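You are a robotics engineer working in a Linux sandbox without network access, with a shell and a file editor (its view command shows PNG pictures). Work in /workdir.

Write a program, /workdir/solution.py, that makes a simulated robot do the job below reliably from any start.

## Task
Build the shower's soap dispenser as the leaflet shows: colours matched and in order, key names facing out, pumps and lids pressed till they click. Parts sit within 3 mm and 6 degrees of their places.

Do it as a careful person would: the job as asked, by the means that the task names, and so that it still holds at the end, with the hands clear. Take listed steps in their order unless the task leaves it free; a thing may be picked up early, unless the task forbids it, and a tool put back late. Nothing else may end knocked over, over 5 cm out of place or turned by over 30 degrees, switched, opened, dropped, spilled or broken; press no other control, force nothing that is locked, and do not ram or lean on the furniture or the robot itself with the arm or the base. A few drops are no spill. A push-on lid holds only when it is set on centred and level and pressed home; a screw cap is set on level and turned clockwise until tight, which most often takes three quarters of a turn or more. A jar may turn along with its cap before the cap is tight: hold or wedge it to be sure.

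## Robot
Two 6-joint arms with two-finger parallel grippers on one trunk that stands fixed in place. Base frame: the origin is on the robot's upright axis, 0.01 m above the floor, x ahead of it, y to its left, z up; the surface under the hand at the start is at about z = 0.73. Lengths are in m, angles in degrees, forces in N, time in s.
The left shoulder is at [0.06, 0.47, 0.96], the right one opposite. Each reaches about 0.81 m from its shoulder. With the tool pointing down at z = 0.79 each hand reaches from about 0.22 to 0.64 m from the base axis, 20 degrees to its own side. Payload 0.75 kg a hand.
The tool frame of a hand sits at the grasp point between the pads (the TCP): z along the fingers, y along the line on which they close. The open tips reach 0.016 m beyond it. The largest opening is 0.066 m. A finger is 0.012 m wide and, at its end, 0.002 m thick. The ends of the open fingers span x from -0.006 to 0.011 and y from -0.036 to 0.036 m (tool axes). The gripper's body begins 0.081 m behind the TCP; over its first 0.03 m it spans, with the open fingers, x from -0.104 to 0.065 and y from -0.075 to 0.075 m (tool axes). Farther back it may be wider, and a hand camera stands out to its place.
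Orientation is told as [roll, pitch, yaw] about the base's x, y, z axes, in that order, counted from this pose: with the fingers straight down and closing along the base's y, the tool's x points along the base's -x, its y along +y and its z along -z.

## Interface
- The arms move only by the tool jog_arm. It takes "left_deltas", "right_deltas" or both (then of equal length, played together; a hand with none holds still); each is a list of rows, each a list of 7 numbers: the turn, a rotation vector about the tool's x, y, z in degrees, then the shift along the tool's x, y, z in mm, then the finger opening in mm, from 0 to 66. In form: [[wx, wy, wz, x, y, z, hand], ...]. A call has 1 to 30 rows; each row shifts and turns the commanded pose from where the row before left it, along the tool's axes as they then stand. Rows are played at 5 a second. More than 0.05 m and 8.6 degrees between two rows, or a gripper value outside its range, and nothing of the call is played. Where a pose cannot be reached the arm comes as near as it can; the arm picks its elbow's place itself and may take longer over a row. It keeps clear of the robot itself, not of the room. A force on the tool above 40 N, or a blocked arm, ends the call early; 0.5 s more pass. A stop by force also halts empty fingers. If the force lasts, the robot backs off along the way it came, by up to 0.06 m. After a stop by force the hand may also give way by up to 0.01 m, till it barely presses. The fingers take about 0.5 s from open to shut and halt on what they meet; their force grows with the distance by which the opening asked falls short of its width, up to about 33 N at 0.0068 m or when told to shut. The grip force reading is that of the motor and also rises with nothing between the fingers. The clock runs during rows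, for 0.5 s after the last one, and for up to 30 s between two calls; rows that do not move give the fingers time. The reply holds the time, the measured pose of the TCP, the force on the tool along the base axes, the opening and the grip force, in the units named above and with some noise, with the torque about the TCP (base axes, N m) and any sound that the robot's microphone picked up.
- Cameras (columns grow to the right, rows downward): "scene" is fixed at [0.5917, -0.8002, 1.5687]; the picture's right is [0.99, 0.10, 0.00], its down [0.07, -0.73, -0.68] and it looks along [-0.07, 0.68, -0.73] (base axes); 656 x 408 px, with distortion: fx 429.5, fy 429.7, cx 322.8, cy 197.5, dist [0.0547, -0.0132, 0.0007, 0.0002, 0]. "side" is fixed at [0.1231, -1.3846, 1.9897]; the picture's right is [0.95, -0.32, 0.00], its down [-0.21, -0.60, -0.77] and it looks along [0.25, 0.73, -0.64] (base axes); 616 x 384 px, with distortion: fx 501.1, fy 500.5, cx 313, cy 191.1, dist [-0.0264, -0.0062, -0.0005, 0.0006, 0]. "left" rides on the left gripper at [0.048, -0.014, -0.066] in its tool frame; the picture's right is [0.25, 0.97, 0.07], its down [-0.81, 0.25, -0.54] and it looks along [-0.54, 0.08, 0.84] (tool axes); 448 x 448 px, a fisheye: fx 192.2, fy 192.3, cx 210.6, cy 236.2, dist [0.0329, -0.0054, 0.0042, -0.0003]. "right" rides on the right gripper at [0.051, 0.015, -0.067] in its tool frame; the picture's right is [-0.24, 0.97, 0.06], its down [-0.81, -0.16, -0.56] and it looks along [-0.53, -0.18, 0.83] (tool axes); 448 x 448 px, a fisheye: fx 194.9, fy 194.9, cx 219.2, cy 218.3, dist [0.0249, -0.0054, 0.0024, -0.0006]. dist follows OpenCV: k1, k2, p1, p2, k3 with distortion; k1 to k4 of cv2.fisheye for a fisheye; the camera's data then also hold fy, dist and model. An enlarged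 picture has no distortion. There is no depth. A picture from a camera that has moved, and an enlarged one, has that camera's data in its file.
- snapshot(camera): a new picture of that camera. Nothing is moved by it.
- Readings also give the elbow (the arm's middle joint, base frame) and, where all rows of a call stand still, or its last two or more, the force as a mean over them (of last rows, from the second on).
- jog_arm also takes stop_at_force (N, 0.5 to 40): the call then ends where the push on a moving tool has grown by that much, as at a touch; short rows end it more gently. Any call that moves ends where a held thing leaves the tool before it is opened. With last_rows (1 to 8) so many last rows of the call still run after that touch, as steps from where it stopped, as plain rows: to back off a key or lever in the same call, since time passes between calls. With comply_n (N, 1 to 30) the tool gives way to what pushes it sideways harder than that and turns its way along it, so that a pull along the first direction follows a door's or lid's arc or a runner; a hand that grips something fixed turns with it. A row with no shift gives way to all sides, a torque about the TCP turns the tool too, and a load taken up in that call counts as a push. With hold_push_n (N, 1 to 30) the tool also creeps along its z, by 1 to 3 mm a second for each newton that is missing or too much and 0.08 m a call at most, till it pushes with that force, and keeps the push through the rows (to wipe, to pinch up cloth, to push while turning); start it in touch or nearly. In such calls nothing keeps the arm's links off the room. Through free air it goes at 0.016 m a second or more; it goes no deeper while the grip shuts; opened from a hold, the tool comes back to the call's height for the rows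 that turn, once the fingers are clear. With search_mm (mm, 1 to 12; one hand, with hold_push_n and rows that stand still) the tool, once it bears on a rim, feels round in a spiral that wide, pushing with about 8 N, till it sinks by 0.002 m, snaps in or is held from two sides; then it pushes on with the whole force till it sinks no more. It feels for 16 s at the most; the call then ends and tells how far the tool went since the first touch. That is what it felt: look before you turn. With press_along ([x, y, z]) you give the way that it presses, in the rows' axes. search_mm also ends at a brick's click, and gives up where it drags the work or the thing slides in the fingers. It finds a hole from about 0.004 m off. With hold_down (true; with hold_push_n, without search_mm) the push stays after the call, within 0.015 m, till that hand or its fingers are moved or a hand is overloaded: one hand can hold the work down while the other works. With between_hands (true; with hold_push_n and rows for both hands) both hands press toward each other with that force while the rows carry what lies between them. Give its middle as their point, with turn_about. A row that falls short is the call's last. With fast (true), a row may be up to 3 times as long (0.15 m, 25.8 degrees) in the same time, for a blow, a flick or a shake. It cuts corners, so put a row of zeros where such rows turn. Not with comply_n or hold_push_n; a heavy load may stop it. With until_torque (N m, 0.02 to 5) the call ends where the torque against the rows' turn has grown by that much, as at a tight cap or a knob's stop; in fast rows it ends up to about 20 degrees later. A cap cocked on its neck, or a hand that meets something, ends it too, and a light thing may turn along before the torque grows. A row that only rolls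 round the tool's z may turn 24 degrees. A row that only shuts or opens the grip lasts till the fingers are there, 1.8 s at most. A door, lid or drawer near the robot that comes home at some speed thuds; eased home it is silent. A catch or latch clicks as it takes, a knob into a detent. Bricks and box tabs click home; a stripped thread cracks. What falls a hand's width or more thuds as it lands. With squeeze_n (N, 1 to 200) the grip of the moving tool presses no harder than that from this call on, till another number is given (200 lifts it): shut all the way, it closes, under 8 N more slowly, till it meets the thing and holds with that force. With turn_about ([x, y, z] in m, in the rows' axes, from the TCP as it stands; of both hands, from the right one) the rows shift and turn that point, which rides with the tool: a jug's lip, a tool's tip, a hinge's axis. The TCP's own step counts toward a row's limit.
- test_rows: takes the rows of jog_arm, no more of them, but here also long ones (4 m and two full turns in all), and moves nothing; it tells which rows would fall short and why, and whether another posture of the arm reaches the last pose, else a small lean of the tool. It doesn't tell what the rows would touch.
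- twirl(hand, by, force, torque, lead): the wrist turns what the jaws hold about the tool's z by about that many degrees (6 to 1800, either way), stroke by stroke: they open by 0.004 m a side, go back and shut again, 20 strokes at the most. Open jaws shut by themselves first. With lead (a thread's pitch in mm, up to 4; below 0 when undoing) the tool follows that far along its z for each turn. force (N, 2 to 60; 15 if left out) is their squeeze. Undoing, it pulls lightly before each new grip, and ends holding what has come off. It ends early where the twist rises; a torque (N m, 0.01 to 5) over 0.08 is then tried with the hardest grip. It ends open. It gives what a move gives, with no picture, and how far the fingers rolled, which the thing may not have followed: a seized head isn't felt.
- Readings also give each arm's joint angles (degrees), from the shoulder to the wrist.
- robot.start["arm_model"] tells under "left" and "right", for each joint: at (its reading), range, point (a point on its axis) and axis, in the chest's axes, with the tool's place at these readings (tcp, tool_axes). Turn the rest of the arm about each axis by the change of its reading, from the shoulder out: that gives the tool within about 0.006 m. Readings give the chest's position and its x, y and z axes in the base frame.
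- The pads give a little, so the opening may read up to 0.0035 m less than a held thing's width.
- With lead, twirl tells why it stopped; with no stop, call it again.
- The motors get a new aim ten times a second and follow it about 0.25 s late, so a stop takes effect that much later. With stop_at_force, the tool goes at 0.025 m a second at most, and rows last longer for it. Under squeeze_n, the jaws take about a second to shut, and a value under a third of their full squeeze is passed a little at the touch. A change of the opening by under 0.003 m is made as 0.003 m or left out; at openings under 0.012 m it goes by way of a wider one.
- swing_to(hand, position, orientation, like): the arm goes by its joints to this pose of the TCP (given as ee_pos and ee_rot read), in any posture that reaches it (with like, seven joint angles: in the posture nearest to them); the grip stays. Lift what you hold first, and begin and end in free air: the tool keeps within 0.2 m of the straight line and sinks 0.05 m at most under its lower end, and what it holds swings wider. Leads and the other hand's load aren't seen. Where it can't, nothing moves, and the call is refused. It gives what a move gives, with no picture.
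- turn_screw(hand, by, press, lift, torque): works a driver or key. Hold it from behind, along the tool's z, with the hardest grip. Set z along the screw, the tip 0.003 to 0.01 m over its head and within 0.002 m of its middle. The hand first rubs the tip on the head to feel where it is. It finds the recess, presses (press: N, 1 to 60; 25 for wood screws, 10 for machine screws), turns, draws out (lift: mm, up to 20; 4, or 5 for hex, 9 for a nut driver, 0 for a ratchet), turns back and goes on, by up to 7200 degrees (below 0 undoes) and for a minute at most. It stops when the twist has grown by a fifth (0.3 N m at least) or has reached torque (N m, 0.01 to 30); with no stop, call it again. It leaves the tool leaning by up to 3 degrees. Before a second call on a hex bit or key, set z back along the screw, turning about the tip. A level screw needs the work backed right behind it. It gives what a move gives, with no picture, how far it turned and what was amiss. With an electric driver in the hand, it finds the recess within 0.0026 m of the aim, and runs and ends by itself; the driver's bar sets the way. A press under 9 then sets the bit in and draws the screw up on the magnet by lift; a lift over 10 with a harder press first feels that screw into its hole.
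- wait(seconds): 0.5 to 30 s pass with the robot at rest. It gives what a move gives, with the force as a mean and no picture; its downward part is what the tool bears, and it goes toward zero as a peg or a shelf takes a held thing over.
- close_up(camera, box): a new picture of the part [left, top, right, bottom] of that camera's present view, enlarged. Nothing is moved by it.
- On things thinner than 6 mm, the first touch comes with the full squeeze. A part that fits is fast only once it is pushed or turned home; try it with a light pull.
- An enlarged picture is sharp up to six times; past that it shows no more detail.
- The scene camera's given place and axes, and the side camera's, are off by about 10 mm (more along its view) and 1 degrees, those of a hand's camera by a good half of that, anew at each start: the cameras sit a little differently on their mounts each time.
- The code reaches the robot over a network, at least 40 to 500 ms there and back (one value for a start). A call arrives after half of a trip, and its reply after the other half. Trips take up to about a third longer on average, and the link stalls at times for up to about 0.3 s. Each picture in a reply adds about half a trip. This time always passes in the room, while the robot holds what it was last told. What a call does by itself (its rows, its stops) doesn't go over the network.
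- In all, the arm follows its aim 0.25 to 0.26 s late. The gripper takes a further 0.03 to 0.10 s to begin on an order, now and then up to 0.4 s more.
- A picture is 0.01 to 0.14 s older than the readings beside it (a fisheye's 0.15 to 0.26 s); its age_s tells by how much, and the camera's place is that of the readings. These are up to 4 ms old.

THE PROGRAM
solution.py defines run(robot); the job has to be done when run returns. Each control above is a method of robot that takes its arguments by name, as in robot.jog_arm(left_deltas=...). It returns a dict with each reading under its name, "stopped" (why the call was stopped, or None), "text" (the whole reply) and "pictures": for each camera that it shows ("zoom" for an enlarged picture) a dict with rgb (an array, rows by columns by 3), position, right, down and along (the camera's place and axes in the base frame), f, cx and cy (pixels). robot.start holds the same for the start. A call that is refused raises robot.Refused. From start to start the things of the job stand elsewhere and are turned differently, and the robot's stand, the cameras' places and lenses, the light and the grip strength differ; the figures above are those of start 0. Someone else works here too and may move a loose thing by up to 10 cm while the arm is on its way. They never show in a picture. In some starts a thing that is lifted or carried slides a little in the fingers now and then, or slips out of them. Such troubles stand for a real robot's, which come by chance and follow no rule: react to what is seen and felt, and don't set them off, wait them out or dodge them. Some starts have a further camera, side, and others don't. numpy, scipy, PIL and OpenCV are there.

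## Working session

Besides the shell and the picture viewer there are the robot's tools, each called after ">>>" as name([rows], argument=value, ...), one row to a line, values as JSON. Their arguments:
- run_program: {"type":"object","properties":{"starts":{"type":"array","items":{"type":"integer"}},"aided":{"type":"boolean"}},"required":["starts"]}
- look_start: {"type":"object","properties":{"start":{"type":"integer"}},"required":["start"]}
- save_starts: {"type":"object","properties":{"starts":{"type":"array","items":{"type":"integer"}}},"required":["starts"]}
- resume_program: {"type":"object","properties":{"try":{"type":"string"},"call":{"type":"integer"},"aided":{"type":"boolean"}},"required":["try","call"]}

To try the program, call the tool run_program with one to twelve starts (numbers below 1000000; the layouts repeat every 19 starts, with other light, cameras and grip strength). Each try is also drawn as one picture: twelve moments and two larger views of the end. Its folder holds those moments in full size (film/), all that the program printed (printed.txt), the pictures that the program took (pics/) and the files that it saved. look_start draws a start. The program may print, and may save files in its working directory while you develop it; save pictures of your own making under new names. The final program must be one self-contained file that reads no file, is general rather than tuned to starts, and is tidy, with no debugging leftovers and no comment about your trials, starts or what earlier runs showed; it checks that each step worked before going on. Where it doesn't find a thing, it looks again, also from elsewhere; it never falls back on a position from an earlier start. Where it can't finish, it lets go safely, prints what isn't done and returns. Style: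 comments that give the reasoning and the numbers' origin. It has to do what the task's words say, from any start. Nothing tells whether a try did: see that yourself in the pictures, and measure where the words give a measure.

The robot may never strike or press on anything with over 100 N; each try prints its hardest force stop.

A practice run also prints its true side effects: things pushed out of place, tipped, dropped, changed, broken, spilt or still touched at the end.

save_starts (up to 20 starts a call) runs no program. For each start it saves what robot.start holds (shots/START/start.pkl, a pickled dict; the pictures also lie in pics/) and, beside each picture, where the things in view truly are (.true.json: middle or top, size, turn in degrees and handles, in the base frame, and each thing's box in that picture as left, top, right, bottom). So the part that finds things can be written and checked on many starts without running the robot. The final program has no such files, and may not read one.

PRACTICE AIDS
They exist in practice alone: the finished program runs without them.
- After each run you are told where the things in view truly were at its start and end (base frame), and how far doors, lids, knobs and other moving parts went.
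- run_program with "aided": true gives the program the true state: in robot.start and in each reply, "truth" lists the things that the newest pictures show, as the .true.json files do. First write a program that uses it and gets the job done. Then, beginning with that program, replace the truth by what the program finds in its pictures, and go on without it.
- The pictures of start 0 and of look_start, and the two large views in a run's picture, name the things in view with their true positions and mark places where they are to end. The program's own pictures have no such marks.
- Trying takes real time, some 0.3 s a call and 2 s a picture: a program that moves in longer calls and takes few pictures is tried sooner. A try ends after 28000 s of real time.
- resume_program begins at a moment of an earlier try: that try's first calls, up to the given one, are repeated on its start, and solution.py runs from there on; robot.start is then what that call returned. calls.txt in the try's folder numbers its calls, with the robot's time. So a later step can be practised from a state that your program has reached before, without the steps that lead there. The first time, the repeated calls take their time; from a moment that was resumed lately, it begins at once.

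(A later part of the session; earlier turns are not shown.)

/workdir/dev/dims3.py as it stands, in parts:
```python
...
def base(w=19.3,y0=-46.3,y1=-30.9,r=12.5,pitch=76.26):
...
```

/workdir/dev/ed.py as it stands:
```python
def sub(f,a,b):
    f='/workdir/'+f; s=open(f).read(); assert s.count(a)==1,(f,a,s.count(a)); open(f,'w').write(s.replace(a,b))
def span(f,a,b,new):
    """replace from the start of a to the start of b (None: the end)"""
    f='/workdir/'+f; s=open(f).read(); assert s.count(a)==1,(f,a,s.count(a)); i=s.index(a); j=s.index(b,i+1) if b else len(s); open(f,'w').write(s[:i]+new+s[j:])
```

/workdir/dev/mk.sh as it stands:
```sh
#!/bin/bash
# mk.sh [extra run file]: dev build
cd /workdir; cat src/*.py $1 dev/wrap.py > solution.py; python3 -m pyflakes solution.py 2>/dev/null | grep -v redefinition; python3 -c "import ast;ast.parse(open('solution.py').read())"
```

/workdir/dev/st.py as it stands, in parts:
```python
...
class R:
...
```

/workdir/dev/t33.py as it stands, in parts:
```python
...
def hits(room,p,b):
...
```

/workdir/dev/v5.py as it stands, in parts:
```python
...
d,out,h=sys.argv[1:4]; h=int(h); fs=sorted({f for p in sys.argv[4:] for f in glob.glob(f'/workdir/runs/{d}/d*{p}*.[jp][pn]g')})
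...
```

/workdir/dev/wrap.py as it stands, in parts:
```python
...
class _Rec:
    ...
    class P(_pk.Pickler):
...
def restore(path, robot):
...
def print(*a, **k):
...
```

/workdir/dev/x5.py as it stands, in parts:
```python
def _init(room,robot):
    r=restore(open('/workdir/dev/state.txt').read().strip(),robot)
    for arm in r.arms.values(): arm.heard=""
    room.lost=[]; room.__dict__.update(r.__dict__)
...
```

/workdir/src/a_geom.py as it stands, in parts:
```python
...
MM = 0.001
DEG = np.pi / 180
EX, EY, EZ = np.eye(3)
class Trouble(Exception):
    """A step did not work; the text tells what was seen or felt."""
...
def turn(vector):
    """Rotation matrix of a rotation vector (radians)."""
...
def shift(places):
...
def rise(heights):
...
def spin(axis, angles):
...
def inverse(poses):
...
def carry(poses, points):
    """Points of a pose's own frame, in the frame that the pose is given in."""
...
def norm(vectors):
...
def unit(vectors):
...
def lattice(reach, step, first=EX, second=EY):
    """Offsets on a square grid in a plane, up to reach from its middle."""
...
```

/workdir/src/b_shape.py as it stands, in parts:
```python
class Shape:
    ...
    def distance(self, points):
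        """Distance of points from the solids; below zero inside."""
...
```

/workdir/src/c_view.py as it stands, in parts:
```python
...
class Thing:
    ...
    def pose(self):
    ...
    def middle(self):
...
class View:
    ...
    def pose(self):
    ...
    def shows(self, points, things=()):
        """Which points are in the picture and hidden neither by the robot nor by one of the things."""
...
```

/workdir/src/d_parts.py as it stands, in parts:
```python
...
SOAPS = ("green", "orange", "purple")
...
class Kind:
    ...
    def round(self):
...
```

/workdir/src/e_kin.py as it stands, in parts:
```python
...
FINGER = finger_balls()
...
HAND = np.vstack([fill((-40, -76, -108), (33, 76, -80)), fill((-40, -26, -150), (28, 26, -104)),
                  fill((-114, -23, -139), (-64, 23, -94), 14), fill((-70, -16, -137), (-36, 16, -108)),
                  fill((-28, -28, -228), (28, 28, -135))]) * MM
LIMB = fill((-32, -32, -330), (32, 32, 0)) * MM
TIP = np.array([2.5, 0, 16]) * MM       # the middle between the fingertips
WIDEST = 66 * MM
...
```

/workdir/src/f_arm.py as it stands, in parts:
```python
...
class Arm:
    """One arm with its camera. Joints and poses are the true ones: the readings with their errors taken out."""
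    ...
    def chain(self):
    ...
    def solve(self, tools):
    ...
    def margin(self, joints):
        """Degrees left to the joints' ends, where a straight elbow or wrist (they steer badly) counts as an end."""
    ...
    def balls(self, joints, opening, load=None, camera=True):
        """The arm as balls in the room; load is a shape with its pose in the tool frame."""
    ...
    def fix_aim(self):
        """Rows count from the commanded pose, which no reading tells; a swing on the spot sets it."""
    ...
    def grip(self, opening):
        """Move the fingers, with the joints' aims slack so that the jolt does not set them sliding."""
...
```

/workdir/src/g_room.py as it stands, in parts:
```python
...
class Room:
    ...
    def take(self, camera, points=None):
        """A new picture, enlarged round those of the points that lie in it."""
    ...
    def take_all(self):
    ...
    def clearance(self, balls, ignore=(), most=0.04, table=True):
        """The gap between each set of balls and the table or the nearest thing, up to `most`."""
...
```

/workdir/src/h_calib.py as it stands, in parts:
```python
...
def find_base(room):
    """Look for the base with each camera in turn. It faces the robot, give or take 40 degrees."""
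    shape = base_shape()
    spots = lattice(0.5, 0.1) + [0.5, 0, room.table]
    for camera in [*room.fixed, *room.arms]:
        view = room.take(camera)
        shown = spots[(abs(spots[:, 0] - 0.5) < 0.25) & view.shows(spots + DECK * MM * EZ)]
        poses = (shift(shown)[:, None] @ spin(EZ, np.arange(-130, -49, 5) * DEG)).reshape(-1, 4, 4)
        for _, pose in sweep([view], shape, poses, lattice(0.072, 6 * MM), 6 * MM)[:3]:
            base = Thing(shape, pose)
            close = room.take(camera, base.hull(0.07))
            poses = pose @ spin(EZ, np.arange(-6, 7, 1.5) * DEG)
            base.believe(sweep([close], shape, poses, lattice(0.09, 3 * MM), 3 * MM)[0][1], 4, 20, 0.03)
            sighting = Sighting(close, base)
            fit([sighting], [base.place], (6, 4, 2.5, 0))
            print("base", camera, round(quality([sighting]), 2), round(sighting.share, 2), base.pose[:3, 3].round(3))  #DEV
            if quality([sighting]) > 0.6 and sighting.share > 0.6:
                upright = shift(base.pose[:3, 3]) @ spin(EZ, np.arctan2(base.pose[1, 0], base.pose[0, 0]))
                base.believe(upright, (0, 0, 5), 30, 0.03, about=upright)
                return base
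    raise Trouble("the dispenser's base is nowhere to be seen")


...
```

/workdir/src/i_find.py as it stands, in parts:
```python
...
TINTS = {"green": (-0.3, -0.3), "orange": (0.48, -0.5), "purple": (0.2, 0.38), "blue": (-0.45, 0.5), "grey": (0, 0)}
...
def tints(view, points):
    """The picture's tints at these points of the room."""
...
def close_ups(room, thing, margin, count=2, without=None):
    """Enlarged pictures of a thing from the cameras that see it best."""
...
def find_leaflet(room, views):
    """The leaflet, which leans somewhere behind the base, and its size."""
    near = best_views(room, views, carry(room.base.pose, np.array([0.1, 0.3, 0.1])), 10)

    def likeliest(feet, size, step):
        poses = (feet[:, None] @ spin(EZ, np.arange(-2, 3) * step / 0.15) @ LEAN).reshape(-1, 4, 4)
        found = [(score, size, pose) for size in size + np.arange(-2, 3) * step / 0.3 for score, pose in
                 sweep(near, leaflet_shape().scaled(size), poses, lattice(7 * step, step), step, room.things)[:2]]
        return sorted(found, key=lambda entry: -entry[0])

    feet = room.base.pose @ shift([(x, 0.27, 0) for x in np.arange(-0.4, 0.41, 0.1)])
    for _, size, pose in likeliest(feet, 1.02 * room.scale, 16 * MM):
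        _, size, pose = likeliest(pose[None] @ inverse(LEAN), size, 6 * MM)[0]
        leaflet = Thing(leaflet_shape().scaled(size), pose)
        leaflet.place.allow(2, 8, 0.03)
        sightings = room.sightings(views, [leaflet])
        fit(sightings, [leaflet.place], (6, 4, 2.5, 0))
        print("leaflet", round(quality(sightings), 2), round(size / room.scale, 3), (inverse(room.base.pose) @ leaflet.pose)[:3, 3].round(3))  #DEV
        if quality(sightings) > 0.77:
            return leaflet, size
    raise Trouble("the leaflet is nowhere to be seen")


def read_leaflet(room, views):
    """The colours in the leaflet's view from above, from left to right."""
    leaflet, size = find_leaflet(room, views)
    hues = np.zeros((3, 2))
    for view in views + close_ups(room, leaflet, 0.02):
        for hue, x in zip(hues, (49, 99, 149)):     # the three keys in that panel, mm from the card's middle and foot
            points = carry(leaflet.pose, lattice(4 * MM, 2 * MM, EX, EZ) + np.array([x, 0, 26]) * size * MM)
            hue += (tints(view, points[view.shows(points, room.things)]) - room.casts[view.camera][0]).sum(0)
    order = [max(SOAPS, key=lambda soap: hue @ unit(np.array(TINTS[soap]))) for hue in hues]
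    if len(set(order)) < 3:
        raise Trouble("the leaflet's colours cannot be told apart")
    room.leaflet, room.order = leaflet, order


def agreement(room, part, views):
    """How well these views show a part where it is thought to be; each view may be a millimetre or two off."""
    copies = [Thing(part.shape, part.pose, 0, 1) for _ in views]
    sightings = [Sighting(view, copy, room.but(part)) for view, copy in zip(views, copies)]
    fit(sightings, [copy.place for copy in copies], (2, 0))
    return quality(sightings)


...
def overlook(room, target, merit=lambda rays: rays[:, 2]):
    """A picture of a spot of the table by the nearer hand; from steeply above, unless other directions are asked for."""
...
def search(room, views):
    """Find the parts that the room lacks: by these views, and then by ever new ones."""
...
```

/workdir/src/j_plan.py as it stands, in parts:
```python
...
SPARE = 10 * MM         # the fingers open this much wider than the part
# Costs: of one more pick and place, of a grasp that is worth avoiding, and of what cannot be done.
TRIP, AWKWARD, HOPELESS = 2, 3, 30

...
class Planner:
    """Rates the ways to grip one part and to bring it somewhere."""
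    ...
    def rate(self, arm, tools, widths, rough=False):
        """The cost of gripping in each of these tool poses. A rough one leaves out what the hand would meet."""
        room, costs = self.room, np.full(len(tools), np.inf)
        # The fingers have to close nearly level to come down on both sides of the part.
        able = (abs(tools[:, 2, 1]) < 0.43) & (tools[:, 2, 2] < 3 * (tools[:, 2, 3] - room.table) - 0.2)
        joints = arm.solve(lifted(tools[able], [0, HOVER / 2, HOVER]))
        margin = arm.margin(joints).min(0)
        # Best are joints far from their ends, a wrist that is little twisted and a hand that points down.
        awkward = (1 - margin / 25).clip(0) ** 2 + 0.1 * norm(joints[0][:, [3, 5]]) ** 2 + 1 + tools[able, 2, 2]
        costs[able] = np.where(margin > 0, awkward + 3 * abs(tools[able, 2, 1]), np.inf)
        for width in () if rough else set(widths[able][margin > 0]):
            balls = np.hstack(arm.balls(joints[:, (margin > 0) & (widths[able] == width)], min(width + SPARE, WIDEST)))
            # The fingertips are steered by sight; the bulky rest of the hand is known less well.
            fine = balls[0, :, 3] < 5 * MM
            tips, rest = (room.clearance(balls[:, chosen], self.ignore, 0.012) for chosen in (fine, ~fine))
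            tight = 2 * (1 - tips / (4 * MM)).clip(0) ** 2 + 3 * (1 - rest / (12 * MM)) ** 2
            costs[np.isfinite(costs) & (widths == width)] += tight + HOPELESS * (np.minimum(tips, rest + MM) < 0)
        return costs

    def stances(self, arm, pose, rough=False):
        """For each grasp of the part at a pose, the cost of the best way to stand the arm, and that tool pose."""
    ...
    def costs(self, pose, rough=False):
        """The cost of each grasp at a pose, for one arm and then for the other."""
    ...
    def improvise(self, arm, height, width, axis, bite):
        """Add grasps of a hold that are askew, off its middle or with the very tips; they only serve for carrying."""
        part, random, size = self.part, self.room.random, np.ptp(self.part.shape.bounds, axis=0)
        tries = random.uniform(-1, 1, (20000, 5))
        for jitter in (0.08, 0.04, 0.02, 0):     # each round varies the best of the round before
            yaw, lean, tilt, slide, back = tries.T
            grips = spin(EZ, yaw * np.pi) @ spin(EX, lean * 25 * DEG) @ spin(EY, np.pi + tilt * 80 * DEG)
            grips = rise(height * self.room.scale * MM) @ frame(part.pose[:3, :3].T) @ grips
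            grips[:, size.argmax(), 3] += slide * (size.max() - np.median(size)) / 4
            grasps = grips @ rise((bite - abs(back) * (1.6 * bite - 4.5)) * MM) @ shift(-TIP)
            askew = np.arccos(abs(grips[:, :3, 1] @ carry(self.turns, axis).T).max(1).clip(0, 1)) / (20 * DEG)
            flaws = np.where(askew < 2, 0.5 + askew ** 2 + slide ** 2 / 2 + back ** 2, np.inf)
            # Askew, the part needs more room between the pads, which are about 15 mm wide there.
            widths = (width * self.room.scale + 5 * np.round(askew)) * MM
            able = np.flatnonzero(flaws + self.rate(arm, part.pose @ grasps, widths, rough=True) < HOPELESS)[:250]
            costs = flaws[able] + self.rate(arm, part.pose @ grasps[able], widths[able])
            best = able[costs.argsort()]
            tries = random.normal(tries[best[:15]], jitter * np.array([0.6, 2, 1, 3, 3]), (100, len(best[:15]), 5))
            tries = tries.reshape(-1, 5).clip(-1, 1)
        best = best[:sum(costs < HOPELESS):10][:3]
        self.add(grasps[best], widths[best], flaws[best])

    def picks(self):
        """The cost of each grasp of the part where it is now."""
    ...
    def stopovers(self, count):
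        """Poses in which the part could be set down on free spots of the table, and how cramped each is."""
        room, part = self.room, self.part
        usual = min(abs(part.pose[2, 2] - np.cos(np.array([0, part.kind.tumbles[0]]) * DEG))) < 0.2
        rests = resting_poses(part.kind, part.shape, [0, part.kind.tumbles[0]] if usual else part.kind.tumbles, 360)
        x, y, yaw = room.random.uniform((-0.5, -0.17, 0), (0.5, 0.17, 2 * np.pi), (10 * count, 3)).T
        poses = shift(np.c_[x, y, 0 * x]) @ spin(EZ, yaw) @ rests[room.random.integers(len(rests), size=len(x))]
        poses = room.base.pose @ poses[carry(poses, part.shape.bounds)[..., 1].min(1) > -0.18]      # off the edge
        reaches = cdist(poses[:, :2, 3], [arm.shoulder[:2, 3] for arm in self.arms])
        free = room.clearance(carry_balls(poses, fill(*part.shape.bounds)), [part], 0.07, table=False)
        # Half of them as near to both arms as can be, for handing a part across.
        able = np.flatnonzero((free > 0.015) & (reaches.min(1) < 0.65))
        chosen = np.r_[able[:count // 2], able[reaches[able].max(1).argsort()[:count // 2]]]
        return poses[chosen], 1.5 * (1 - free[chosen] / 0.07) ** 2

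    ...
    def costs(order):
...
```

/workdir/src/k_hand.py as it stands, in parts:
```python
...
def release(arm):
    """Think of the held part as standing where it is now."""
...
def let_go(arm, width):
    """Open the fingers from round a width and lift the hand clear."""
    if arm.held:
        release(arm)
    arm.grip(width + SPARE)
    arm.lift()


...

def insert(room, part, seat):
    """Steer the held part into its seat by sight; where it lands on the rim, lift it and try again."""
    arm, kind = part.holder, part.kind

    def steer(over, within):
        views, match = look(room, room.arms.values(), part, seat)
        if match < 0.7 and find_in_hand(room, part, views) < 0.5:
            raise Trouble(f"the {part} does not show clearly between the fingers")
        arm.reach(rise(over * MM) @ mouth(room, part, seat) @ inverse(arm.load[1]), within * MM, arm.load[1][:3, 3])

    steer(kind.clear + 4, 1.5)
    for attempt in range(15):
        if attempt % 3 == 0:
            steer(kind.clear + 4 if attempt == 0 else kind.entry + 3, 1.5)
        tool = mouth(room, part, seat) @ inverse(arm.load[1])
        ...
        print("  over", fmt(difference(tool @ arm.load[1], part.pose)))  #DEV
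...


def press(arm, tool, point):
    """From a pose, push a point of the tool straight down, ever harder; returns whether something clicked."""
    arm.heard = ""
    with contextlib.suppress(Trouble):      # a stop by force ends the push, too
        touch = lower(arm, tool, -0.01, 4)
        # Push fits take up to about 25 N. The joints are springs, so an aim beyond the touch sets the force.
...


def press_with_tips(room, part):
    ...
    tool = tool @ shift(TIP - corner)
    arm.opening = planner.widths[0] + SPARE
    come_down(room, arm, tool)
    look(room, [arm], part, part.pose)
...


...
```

View /workdir/pics/a1.png

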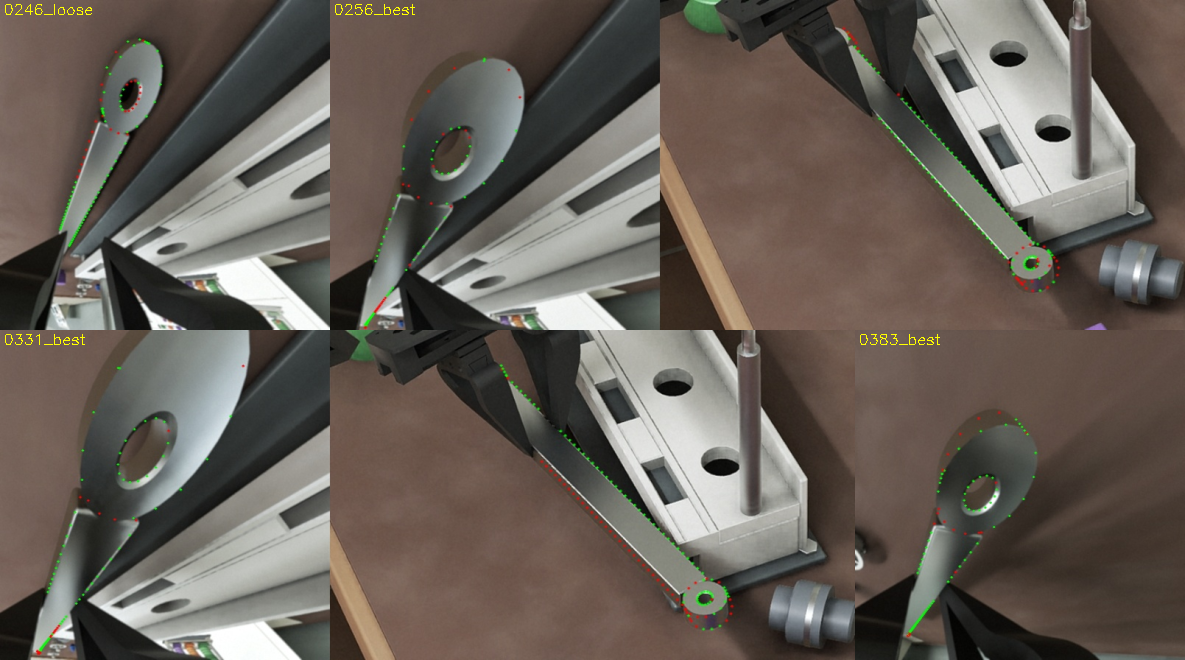

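View /workdir/pics/a2.png

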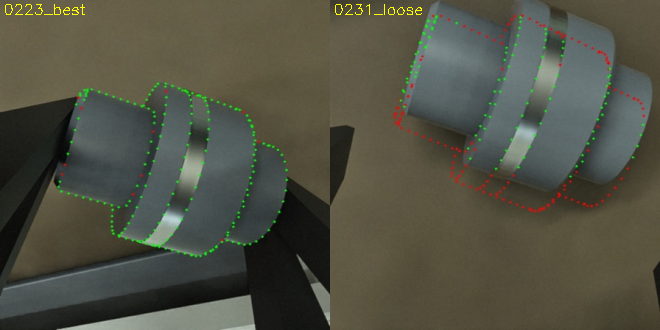

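```bash
cd /workdir && python3 - <<'EOF'
import glob,re
for d in sorted(glob.glob('/workdir/runs/029*')):
    L=[re.sub(r' \]',']',re.sub(r'\[ ','[',re.sub(' +',' ',l))).strip() for l in open(d+'/out.txt') if ' TEXT ' not in l]
    i=max(i for i,l in enumerate(L) if 'bar found' in l)
    print(d[-3:],' | '.join(re.sub(r'^\d+ (look \[.*?\] moved)?','',l) for l in L[i:] if re.search('found|look|best',l)))
EOF
python3 dev/v5.py 029_start110 a1 300 '10[2-5]?_'
```

```text
109 grey bar found [0.3 0.2 0.1 -0.4 1. -0.1] 0.73 |  [-0.4 0. -0.2 0.1 1.6 1.] [0.79, 0.74] 0.82 |  [-0.7 -0.1 -0.2 0.3 1.5 1.1] [0.77, 0.74] 0.84 |  [0.2 -0.3 0.4 0.6 0.3 -0.7] [0.74, 0.77] 0.82
110 grey bar found [0.7 0. -0. -0.9 0.5 0.2] 0.76 |  [-0.6 -0.8 -0.4 1. 1.2 0.4] [0.74, 0.75] 0.83 |  [-1.1 -0.7 -0.5 0.8 1.2 0.6] [0.76, 0.78] 0.84 |  [0. -0.7 0.3 1.1 0.2 -0.8] [0.75, 0.76] 0.81
111 grey bar found [-0.1 -0.3 -0.1 -0.7 0.2 0.3] 0.68 |  [-0.4 -0.2 0.1 -0.5 0.3 2.6] [0.63, 0.79] 0.82 |  [1.3 -0.2 0.7 -0.5 -0.1 2.7] [0.68, 0.73] 0.85 |  [-0.3 -1.4 0.3 0.7 -0.2 -0.6] [0.75, 0.78] 0.8
112 grey bar found [0.7 -0.4 0. -2. 0.2 -0.1] 0.78 |  [0.4 -0.7 -0.3 1.2 0.7 -0.1] [0.8, 0.77] 0.85 |  [0.8 -0.6 -0.4 0.9 0.6 0.1] [0.79, 0.76] 0.86 |  [0.3 0.8 0.1 0.9 -0.2 -0.5] [0.78, 0.78] 0.84
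113 grey bar found [-0. -0.4 -0.1 4.5 0.4 3.6] 0.79 |  [0.7 -0.6 0.7 -4.7 -0.1 2.5] [0.73, 0.74] 0.84 |  [-0.7 -0.3 0.1 -5. 0.8 2.9] [0.73, 0.78] 0.86 |  [0. -0.8 -0.1 -0.4 0.5 -0.] [0.77, 0.83] 0.83
114 grey bar found [-0.1 0. -0.3 4. -0.5 -1.6] 0.76 |  [0.9 0.2 -0.8 -3.7 -0.4 2.] [0.72, 0.75] 0.86 |  [0.1 0.1 -0.3 -3.7 -0.2 2.3] [0.72, 0.76] 0.88 |  [0. -0.2 -0.2 1.3 -0.2 -0.5] [0.78, 0.76] 0.85
115 grey bar found [0.7 -0.1 -0.1 -1.2 -0. 1.5] 0.76 |  [-0.2 0. -0.5 1.9 0.8 1.2] [0.73, 0.79] 0.89 |  [-0.5 0. -0.5 1.7 0.8 0.9] [0.73, 0.83] 0.9 |  [0.2 -0.8 0.2 1. 0.5 -1.1] [0.74, 0.89] 0.87
116 grey bar found [0.4 -1.1 0.1 -7.7 -0.3 -1.2] 0.76 |  [-0.4 -2.1 0.1 7.4 1. -1.8] [0.72, 0.73] 0.82 |  [-1.3 -2. 0.2 7.4 1. -2.1] [0.71, 0.78] 0.83 |  [-0.2 1.8 -0. 0. 0.9 -0.3] [0.78, 0.81] 0.8
117 grey bar found [-0. -0.3 -0.2 0.2 -0. 0.5] 0.74 |  [0.3 -0.9 0.5 0.8 -0.2 -0.3] [0.66, 0.79] 0.85 |  [-0.1 -0.9 0.6 0.7 0.1 0.3] [0.72, 0.76] 0.86 |  [0.4 -0.1 0.6 2.1 0.6 -1.4] [0.61, 0.77] 0.84
118 grey bar found [0.1 -0. 0.2 0.1 0.6 0.1] 0.79 |  [-0.6 -0.7 0.4 0.4 0.7 1.2] [0.69, 0.7] 0.86 |  [-1.2 -0.7 0.4 0.4 0.8 1.] [0.7, 0.73] 0.86 |  [0.2 0.5 0. -0.3 0.4 -0.1] [0.79, 0.78] 0.85
119 grey bar found [0.1 -0.2 0.1 6. -0.2 0.8] 0.72 |  [-0. 0.1 -0.4 5.1 -0.8 -1.] [0.74, 0.68] 0.81 |  [0.3 0.1 -0.7 4.8 -0.7 -1.2] [0.76, 0.69] 0.83 |  [0. 0.1 0.1 0.9 0. -0.6] [0.77, 0.81] 0.82
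4 2
```

View /workdir/pics/a1.png

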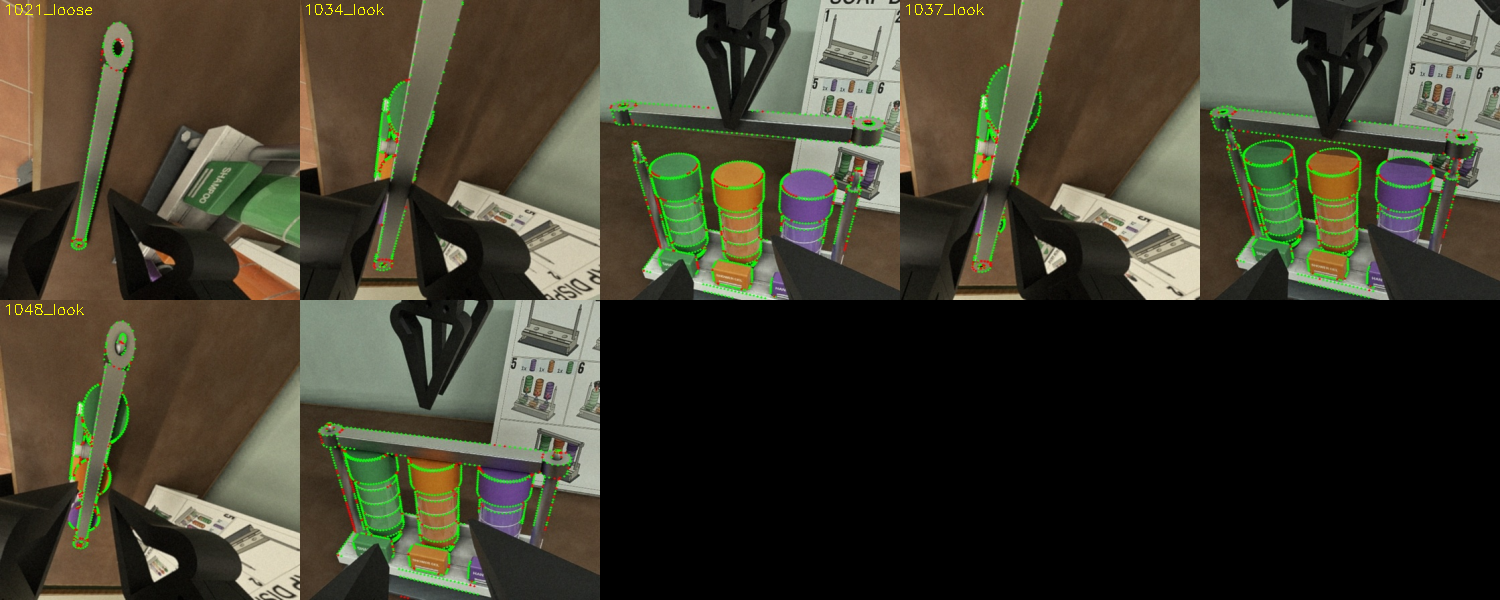

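```bash
cd /workdir && cat > /tmp/e.py <<'EOF'
import sys; sys.path.insert(0,'/workdir/dev')
from ed import *
sub('src/k_hand.py','''    arm.heard = ""
    with contextlib''','''    with contextlib''')
sub('src/k_hand.py','''    arm.opening = planner.widths[0] + SPARE
''','''    arm.opening, arm.heard = planner.widths[0] + SPARE, ""
''')
sub('src/k_hand.py','''    insert(room, part, seat)
    home''','''    arm.heard = ""
    insert(room, part, seat)
    home''')
sub('src/k_hand.py','''    if arm.held:
        release(arm)
    arm.grip''','''    arm.grip(arm.opening)       # a tense arm would flick the part as the fingers part
    if arm.held:
        release(arm)
    arm.grip''')
EOF
python3 /tmp/e.py; cat > dev/t43.py <<'EOF'
# general grasp search for a hard part
from t33 import *
room=restore(sys.argv[1],R())
part=min(room.parts,key=lambda p:norm(p.middle-[.609,.031,.757])); P(part,part.middle.round(3),(inverse(room.base.pose)@part.pose)[:3,2:].T.round(3))
P([(str(p),(carry(inverse(room.base.pose),p.middle)[:2]/MM).round()) for p in room.parts if norm(p.middle-part.middle)<.25])
rng=np.random.default_rng(0); N=60000
nF=2*len(FINGER); names=['finger']*nF+['hand %s'%(b/MM).round() for b in HAND]+['cam']*3+['fore%d'%i for i in range(len(LIMB))]+['upper']*len(LIMB)
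for arm in room.arms.values():
 P(arm.side,(carry(inverse(room.base.pose),arm.shoulder[:3,3])/MM).round())
 for h,w in ((8,25),(27,38),(44,27)):
  X=rng.uniform((-180,10,-180,0),(180,80,180,8),(N,4))
  for it,s in enumerate((1,.5,.25,.1,0)):
    az,tilt,roll,bite=X.T
    T=shift(carry(part.pose,h*MM*EZ))@spin(EZ,az*DEG)@spin(EY,np.pi-tilt*DEG)@spin(EZ,roll*DEG)@rise(bite*MM)@shift(-TIP)
    cl=(np.arctan2(T[:,1,1],T[:,0,1])-np.arctan2(part.pose[1,2],part.pose[0,2]))/DEG%180-90
    q=arm.solve(T); m=arm.margin(q); ok=np.flatnonzero((m>0)&(abs(T[:,2,1])<float(sys.argv[2]))&(abs(cl)<float(sys.argv[3]))&(bite>0))[:1000]
    if not len(ok): break
    b=arm.balls(q[ok],(w+10)*MM); g=room.clearance(b,room.parts); o=g.argsort()[::-1]
    X=rng.normal(X[ok[o[:20]]],s*np.array([8,5,8,2]),(100,len(o[:20]),4)).reshape(-1,4)
  else:
    i=o[0]; d=np.minimum(room.base.shape.distance(carry(inverse(room.base.pose),b[i,:,:3])),b[i,:,2]-room.table)-b[i,:,3]
    P(h,'az tilt roll lean askew gap margin',np.round([az[ok][i],tilt[ok][i],roll[ok][i],T[ok][i,2,1]*57,cl[ok][i],g[i]*1000,m[ok][i]]),[names[k] for k in d.argsort()[:3]],(q[ok][i]/DEG).round())
EOF
python3 dev/t43.py runs/028_start104/state_163.z 0.43 25; python3 dev/t43.py runs/028_start104/state_163.z 0.75 25 | tail -n +3
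```

```text
grey pump [0.609 0.031 0.755] [[ 0.769  0.639  0.004]
 [-0.087  0.074  0.019]]
[('green lid', array([-225.,  -51.])), ('green tank', array([-288.,   98.])), ('orange tank', array([ 7., 83.])), ('blue valve', array([150.,  67.])), ('grey pump', array([-67.,  90.]))]
left [-420. -519.  225.]
8 az tilt roll lean askew gap margin [-75.  37. -42. -23.  20.  -4.   0.] ['finger', 'cam', 'hand [ 19. -41. -94.  18.]'] [-31.  81.  25. -33.  51.  18.]
27 az tilt roll lean askew gap margin [-69.  40. 138.  24.  25.  -2.   0.] ['finger', 'hand [-26.  21. -94.  18.]', 'hand [ -17.    3. -127.   29.]'] [ -32.   81.   27.  -33.   44. -167.]
44 az tilt roll lean askew gap margin [-62.  44. 155.  16.  15.  -7.   0.] ['finger', 'hand [-26.   0. -94.  18.]', 'hand [ -17.    3. -127.   29.]'] [ -34.   80.   29.  -35.   35. -154.]
right [ 510. -379.  225.]
[('green lid', array([-225.,  -51.])), ('green tank', array([-288.,   98.])), ('orange tank', array([ 7., 83.])), ('blue valve', array([150.,  67.])), ('grey pump', array([-67.,  90.]))]
left [-420. -519.  225.]
8 az tilt roll lean askew gap margin [-78.  42. -50. -29.  22.  -2.   0.] ['cam', 'finger', 'hand [ 19. -62. -94.  18.]'] [-29.  81.  27. -41.  50.  20.]
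27 az tilt roll lean askew gap margin [-72.  43. 133.  29.  25.  -1.   0.] ['finger', 'hand [-26.  41. -94.  18.]', 'hand [-26.  21. -94.  18.]'] [ -31.   81.   28.  -41.   43. -162.]
44 az tilt roll lean askew gap margin [-61.  43. 156.  16.  15.  -6.   0.] ['finger', 'hand [ -17.    3. -127.   29.]', 'hand [-26.   0. -94.  18.]'] [ -34.   81.   29.  -33.   35. -155.]
right [ 510. -379.  225.]
8 az tilt roll lean askew gap margin [ 43.  52. 111.  42. -20. -22.   0.] ['hand [-26. -62. -94.  18.]', 'hand [ -4. -62. -94.  18.]', 'hand [ 19. -62. -94.  18.]'] [ 43.  80.  33.  -1.  14. 112.]
27 az tilt roll lean askew gap margin [ 51.  52. -59. -39. -25. -20.   1.] ['hand [ -4.  62. -94.  18.]', 'hand [ 19.  62. -94.  18.]', 'fore6'] [ 40.  80.  34.  31.  17. -96.]
44 az tilt roll lean askew gap margin [ 44.  46. -85. -41.   5. -17.   0.] ['hand [ 19.  62. -94.  18.]', 'hand [ -4.  62. -94.  18.]', 'hand [ -4.  41. -94.  18.]'] [ 40.  80.  29.   5.  24. -93.]
```

```bash
cd /workdir && cat > /tmp/e.py <<'EOF'
import sys; sys.path.insert(0,'/workdir/dev')
from ed import *
sub('src/j_plan.py','TRIP, AWKWARD, HOPELESS = 2, 3, 30','TRIP, AWKWARD, HOPELESS = 2, 3, 60')
sub('src/j_plan.py','''            costs[np.isfinite(costs) & (widths == width)] += tight + HOPELESS * (np.minimum(tips, rest + MM) < 0)
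''','''            # The balls are a few millimetres too large, so as a last resort they may overlap a thing by that much.
            overlap = -np.minimum(tips, rest + MM) / MM
            costs[np.isfinite(costs) & (widths == width)] += tight + (overlap > 0) * (10 + 5 * overlap)
''')
sub('src/j_plan.py','< 0.43)','< 0.5)')
sub('src/j_plan.py','lean * 25 * DEG','lean * 30 * DEG')
sub('src/f_arm.py','80.7','81.2')
EOF
python3 /tmp/e.py; cat > dev/t44.py <<'EOF'
from t33 import *
S.print=P
for f in ['runs/028_start104/state_163.z']+[sorted(f for f in glob.glob(f'/workdir/runs/021_start9/state_*.z') if f[-3]!='v')[-1]]:
  room=restore(f,R())
  part=min(room.parts,key=lambda p:norm(p.middle-[.609,.031,.757]))
  for ign in (room.parts,room.parts,room.parts,()):
    t=time.process_time(); pl=Planner(room,part,ign); c=pl.picks(); i=c.argmin(); arm=pl.arms[i//len(pl.grasps)]; g=i%len(pl.grasps); T=pl.stances(arm,part.pose)[1][g]
    P(round(time.process_time()-t,1),np.sort(c)[:4].round(1),pl.flaws[g].round(1),pl.widths[g].round(3),hits(room,part,arm.balls(arm.solve(T),pl.widths[g]+SPARE)),(arm.solve(T)/DEG).round(),(carry(inverse(part.pose)@T,TIP)/MM).round(), round((carry(T,TIP)[2]-room.table)/MM), round(T[2,1]*57))
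EOF
python3 dev/t44.py
```

```text
1.2 [ 9.9 10.4 23.2 60. ] 2.8 0.044 {'base': 0} [ -31.   81.   27.  -38.   44. -164.] [-0. -0. 28.] 19 28
1.1 [27.5 31.6 33.2 60. ] 3.7 0.049 {'table': 1, 'base': -2} [-33.  77.  35. -35.  33.   5.] [-0. -0. 29.] 19 -28
1.2 [24.2 29.1 31.4 60. ] 3.9 0.049 {'table': 1, 'base': -2} [-34.  77.  35. -33.  34.   3.] [-0. -0. 28.] 19 -27
1.4 [23.1 25.9 27.4 60. ] 4.3 0.049 {'table': 1, 'base': -1} [-33.  77.  35. -34.  34.   3.] [ 0.  0. 27.] 20 -28
1.3 [ 7.5  8.2  8.4 60. ] 3.1 0.044 {} [-34.  81.  26. -27.  42.   4.] [-0. -1. 31.] 19 -23
1.2 [ 7.3  8.2  8.4 52.2] 2.9 0.044 {} [-34.  81.  25. -27.  42.   3.] [-0. -2. 30.] 18 -24
1.3 [ 7.9  9.3 10.2 60. ] 3.0 0.044 {} [-34.  80.  29. -30.  39.   4.] [-0. -2. 31.] 18 -26
1.5 [ 9.9 22.  25.9 60. ] 3.0 0.044 {'base': 0} [ -32.   81.   28.  -37.   44. -167.] [-0. -0. 27.] 19 28
```

```bash
cd /workdir && cat > dev/s3.py <<'EOF'
# in-hand deviations and low matches
import glob,re,sys,numpy as np
for d in sorted(glob.glob(f'/workdir/runs/{sys.argv[1]}*')):
    L=[re.sub(r' \]',']',re.sub(r'\[ ','[',re.sub(' +',' ',l))).strip() for l in open(d+'/out.txt') if ' TEXT ' not in l]
    o=[]; first=False
    for l in L:
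        w=l.split()
        if w[1]=='plan': part=w[3]; first=True
        if w[1]=='look' and first:
            first=False; m=np.array(re.findall(r'\[(.*?)\]',l)[1].split(),float)
            if abs(m[:2]).max()>3 or abs(m[3:]).max()>2.5 and part!='bar': o.append(f'{w[0]} {part} {m}')
        if w[1]=='best' and not first: o.append(f'{w[0]} {part} best'+re.findall(r'\[.*?\]',l)[1])
    print(d[-3:],' | '.join(o))
EOF
python3 dev/s3.py '02[89]' | sed 's/  */ /g' | cut -c1-400
```

```text
101 519 valve [ 2. 0.3 1.1 -1.8 0.1 2.6] | 519 valve best[-0.2 0.2 -6.2 -0. -0.1 0.] | 523 valve best[0.6 0.2 -5.5 -0.1 0.1 -0.] | 1395 bar [-4.7 0.5 -0.9 2.5 -0.3 -3.9] | 1395 bar best[-3.6 -9.6 -0.8 8.8 0.1 -2.7] | 1403 bar best[-7.8 -6.9 -0.2 6.8 -2.2 -7.8] | 1426 bar best[2.8 -4.5 -1.5 0.3 -3.5 10.5] | 1453 bar [-9.3 0.4 7.3 5.6 -5.6 0.3] | 1453 bar best[10.4 0.2 0.1 -0.1 0.8 0.2] | 1457 bar b
102 504 valve [ 1.4 -2.9 -0.6 0.4 0.3 4.4] | 542 valve [-0.4 1.1 -0.1 -1.2 0.3 2.7] | 981 strainer [ 0.2 -3.9 1.2 -0.9 0.1 -3. ]
103 507 valve [-0.7 0.3 -0.4 -1.7 -0. 2.7] | 512 valve best[-0.1 0.1 -5. -0. 0. -0.1] | 544 valve best[0.1 -0.1 2.9 0. 0. -0.] | 783 tank best[-0.1 0.1 2.1 0. -0. -0.]
104 
105 251 pump [ 0.1 5.1 -1. 3.1 -1.1 3.6] | 251 pump best[0.5 0.1 -6. -1.4 -0.8 0.5] | 642 key [ 0.5 -2.6 -0.2 1.6 0.4 2.7]
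106 452 valve [-0.4 -0.1 0. -0.8 0.1 2.6] | 542 key [ 0.6 -4.5 0.5 1.8 0.1 1.9] | 622 key [ 0.5 -3.2 0.1 -0.1 0.1 -1.1]
107 396 pump best[1.2 -0.4 2.3 0.4 1.2 0.6] | 402 pump best[0.6 -0.3 -4.3 0.3 0.4 0.1] | 520 valve [ 0.1 -0.3 -0.1 3.6 0.4 -4.3] | 520 valve best[3. -9.9 0.6 2.1 0.6 0.1] | 523 valve best[-1.5 4.8 0.1 -0.8 -0.3 -0.5] | 549 valve best[0.2 0. -1.5 0. 0. -0.] | 611 valve [-0.6 -0.2 0.1 -0.8 0.5 3.2] | 655 key [ 0.1 -4.8 -0.5 0.6 0.7 4.1] | 748 key [-1.1 2. -0.8 0.4 0. 3.5] | 935 strainer [ 0.4 -4.2 0
108 
109 
110 
111 441 valve best[0.6 -1.8 -5.1 0.6 -1.1 -1.2] | 444 valve best[0.2 -0.1 -12.8 -0. 0.3 0.] | 479 valve [-0.3 -4.1 -0.3 -0.7 0.1 -0.3] | 479 valve best[-4. 1.3 6.5 -0. -0.5 -0.4] | 570 key [-0.8 0.4 -1.3 -1. 0.6 4. ]
112 
113 
114 679 valve best[-0. -0.2 -2.5 0. -0. 0.] | 682 valve best[0.2 0. 2.9 -0. 0. -0.] | 749 key [1.3 3.1 1. 0.9 0.3 0.3] | 873 tank best[0.1 0.2 2.6 -0.3 0.3 -0.]
115 
116 
117 469 valve best[1.1 -1.3 -12.5 0.2 0. -3.8]
118 
119 470 key [ 0.1 -3.2 -0.2 1. 0.3 4.9] | 555 key [0.1 4.8 0. 0.1 0.4 3.6]
```

```bash
cd /workdir && cat > /tmp/e.py <<'EOF'
import sys; sys.path.insert(0,'/workdir/dev')
from ed import *
sub('src/h_calib.py','''    """Look for the base with each camera in turn. It faces the robot, give or take 40 degrees."""''',
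'''    """Look for the base with each camera in turn, then from other places. It faces the robot, give or take 40 degrees."""''')
sub('src/h_calib.py','''    for camera in [*room.fixed, *room.arms]:
        view = room.take(camera)
        shown''','''    elsewhere = (overlook(room, np.array([0.5, y, room.table + 0.1])).camera for y in (0.15, -0.1, 0.35, 0, 0.25, -0.3))
    for camera in itertools.chain(room.fixed, room.arms, elsewhere, room.fixed):
        view = room.take(camera)
        shown''')
sub('src/i_find.py','''            return leaflet, size
    raise Trouble("the leaflet is nowhere to be seen")
''','''            return leaflet, size
    return None
''')
sub('src/i_find.py','''"""The leaflet, which leans somewhere behind the base, and its size."""''','''"""The leaflet, which leans somewhere behind the base, and its size; None if the views do not show it."""''')
span('src/i_find.py','def read_leaflet','def agreement','''def colour_order(room, views, leaflet, size):
    """The colours in the leaflet's view from above, from left to right."""
    hues = np.zeros((3, 2))
    for view in views + close_ups(room, leaflet, 0.02):
        for hue, x in zip(hues, (49, 99, 149)):     # the three keys in that panel, mm from the card's middle and foot
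            points = carry(leaflet.pose, lattice(4 * MM, 2 * MM, EX, EZ) + np.array([x, 0, 26]) * size * MM)
            hue += (tints(view, points[view.shows(points, room.things)]) - room.casts[view.camera][0]).sum(0)
    return [max(SOAPS, key=lambda soap: hue @ unit(np.array(TINTS[soap]))) for hue in hues]


def read_leaflet(room, views):
    """Find the leaflet and its order of colours in these views, or else in new ones from nearer by."""
    for x in (0.1, -0.2, 0.3, 0):
        found = find_leaflet(room, views)
        order = colour_order(room, views, *found) if found else []
        if len(set(order)) == 3:
            room.leaflet, room.order = found[0], order
            return
        overlook(room, carry(room.base.pose, np.array([x, 0.25, 0.15])), lambda rays: -rays @ room.base.pose[:3, 1])
        views = views[4:] + room.take_all()
    raise Trouble("the leaflet cannot be made out")


''')
sub('src/j_plan.py','''        poses = room.base.pose @ poses[carry(poses, part.shape.bounds)[..., 1].min(1) > -0.18]      # off the edge
''','''        # The table ends 0.21 m before the base; what can roll stays farther from that edge.
        edge = np.where(part.kind.round & (abs(poses[:, 2, 2]) < 0.9), -0.13, -0.18)
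        poses = room.base.pose @ poses[carry(poses, part.shape.bounds)[..., 1].min(1) > edge]
''')
EOF
python3 /tmp/e.py; cat > dev/x7.py <<'EOF'
_cmd=Arm.command; _drops={}
def _command(self,aims,**o):
    rng=np.random.default_rng(int(abs(self.reading.sum())*1e7)%2**31)
    if self.held and self.opening==0 and len(aims)>6 and abs(aims[-1]-aims[0]).max()>3*DEG and rng.random()<0.07 and self.held not in _drops and len(_drops)<6:
        _drops[self.held]=1; k=rng.integers(3,len(aims))
        _cmd(self,aims[:k]); self.opening=min(self.width+.008,WIDEST); _cmd(self,[self.aim]*4); self.opening=0; _cmd(self,[self.aim]*3)
        self.fix_aim(); raise Trouble(f"EMULATED slip of {self.held} at {(carry(inverse(_room.base.pose),self.held.middle)/MM).round()}")
    _cmd(self,aims,**o)
Arm.command=_command
_build=build
def build(room):
    global _room
    _room=room; _build(room)
EOF
dev/mk.sh dev/x7.py
```

```text
(no output)
```

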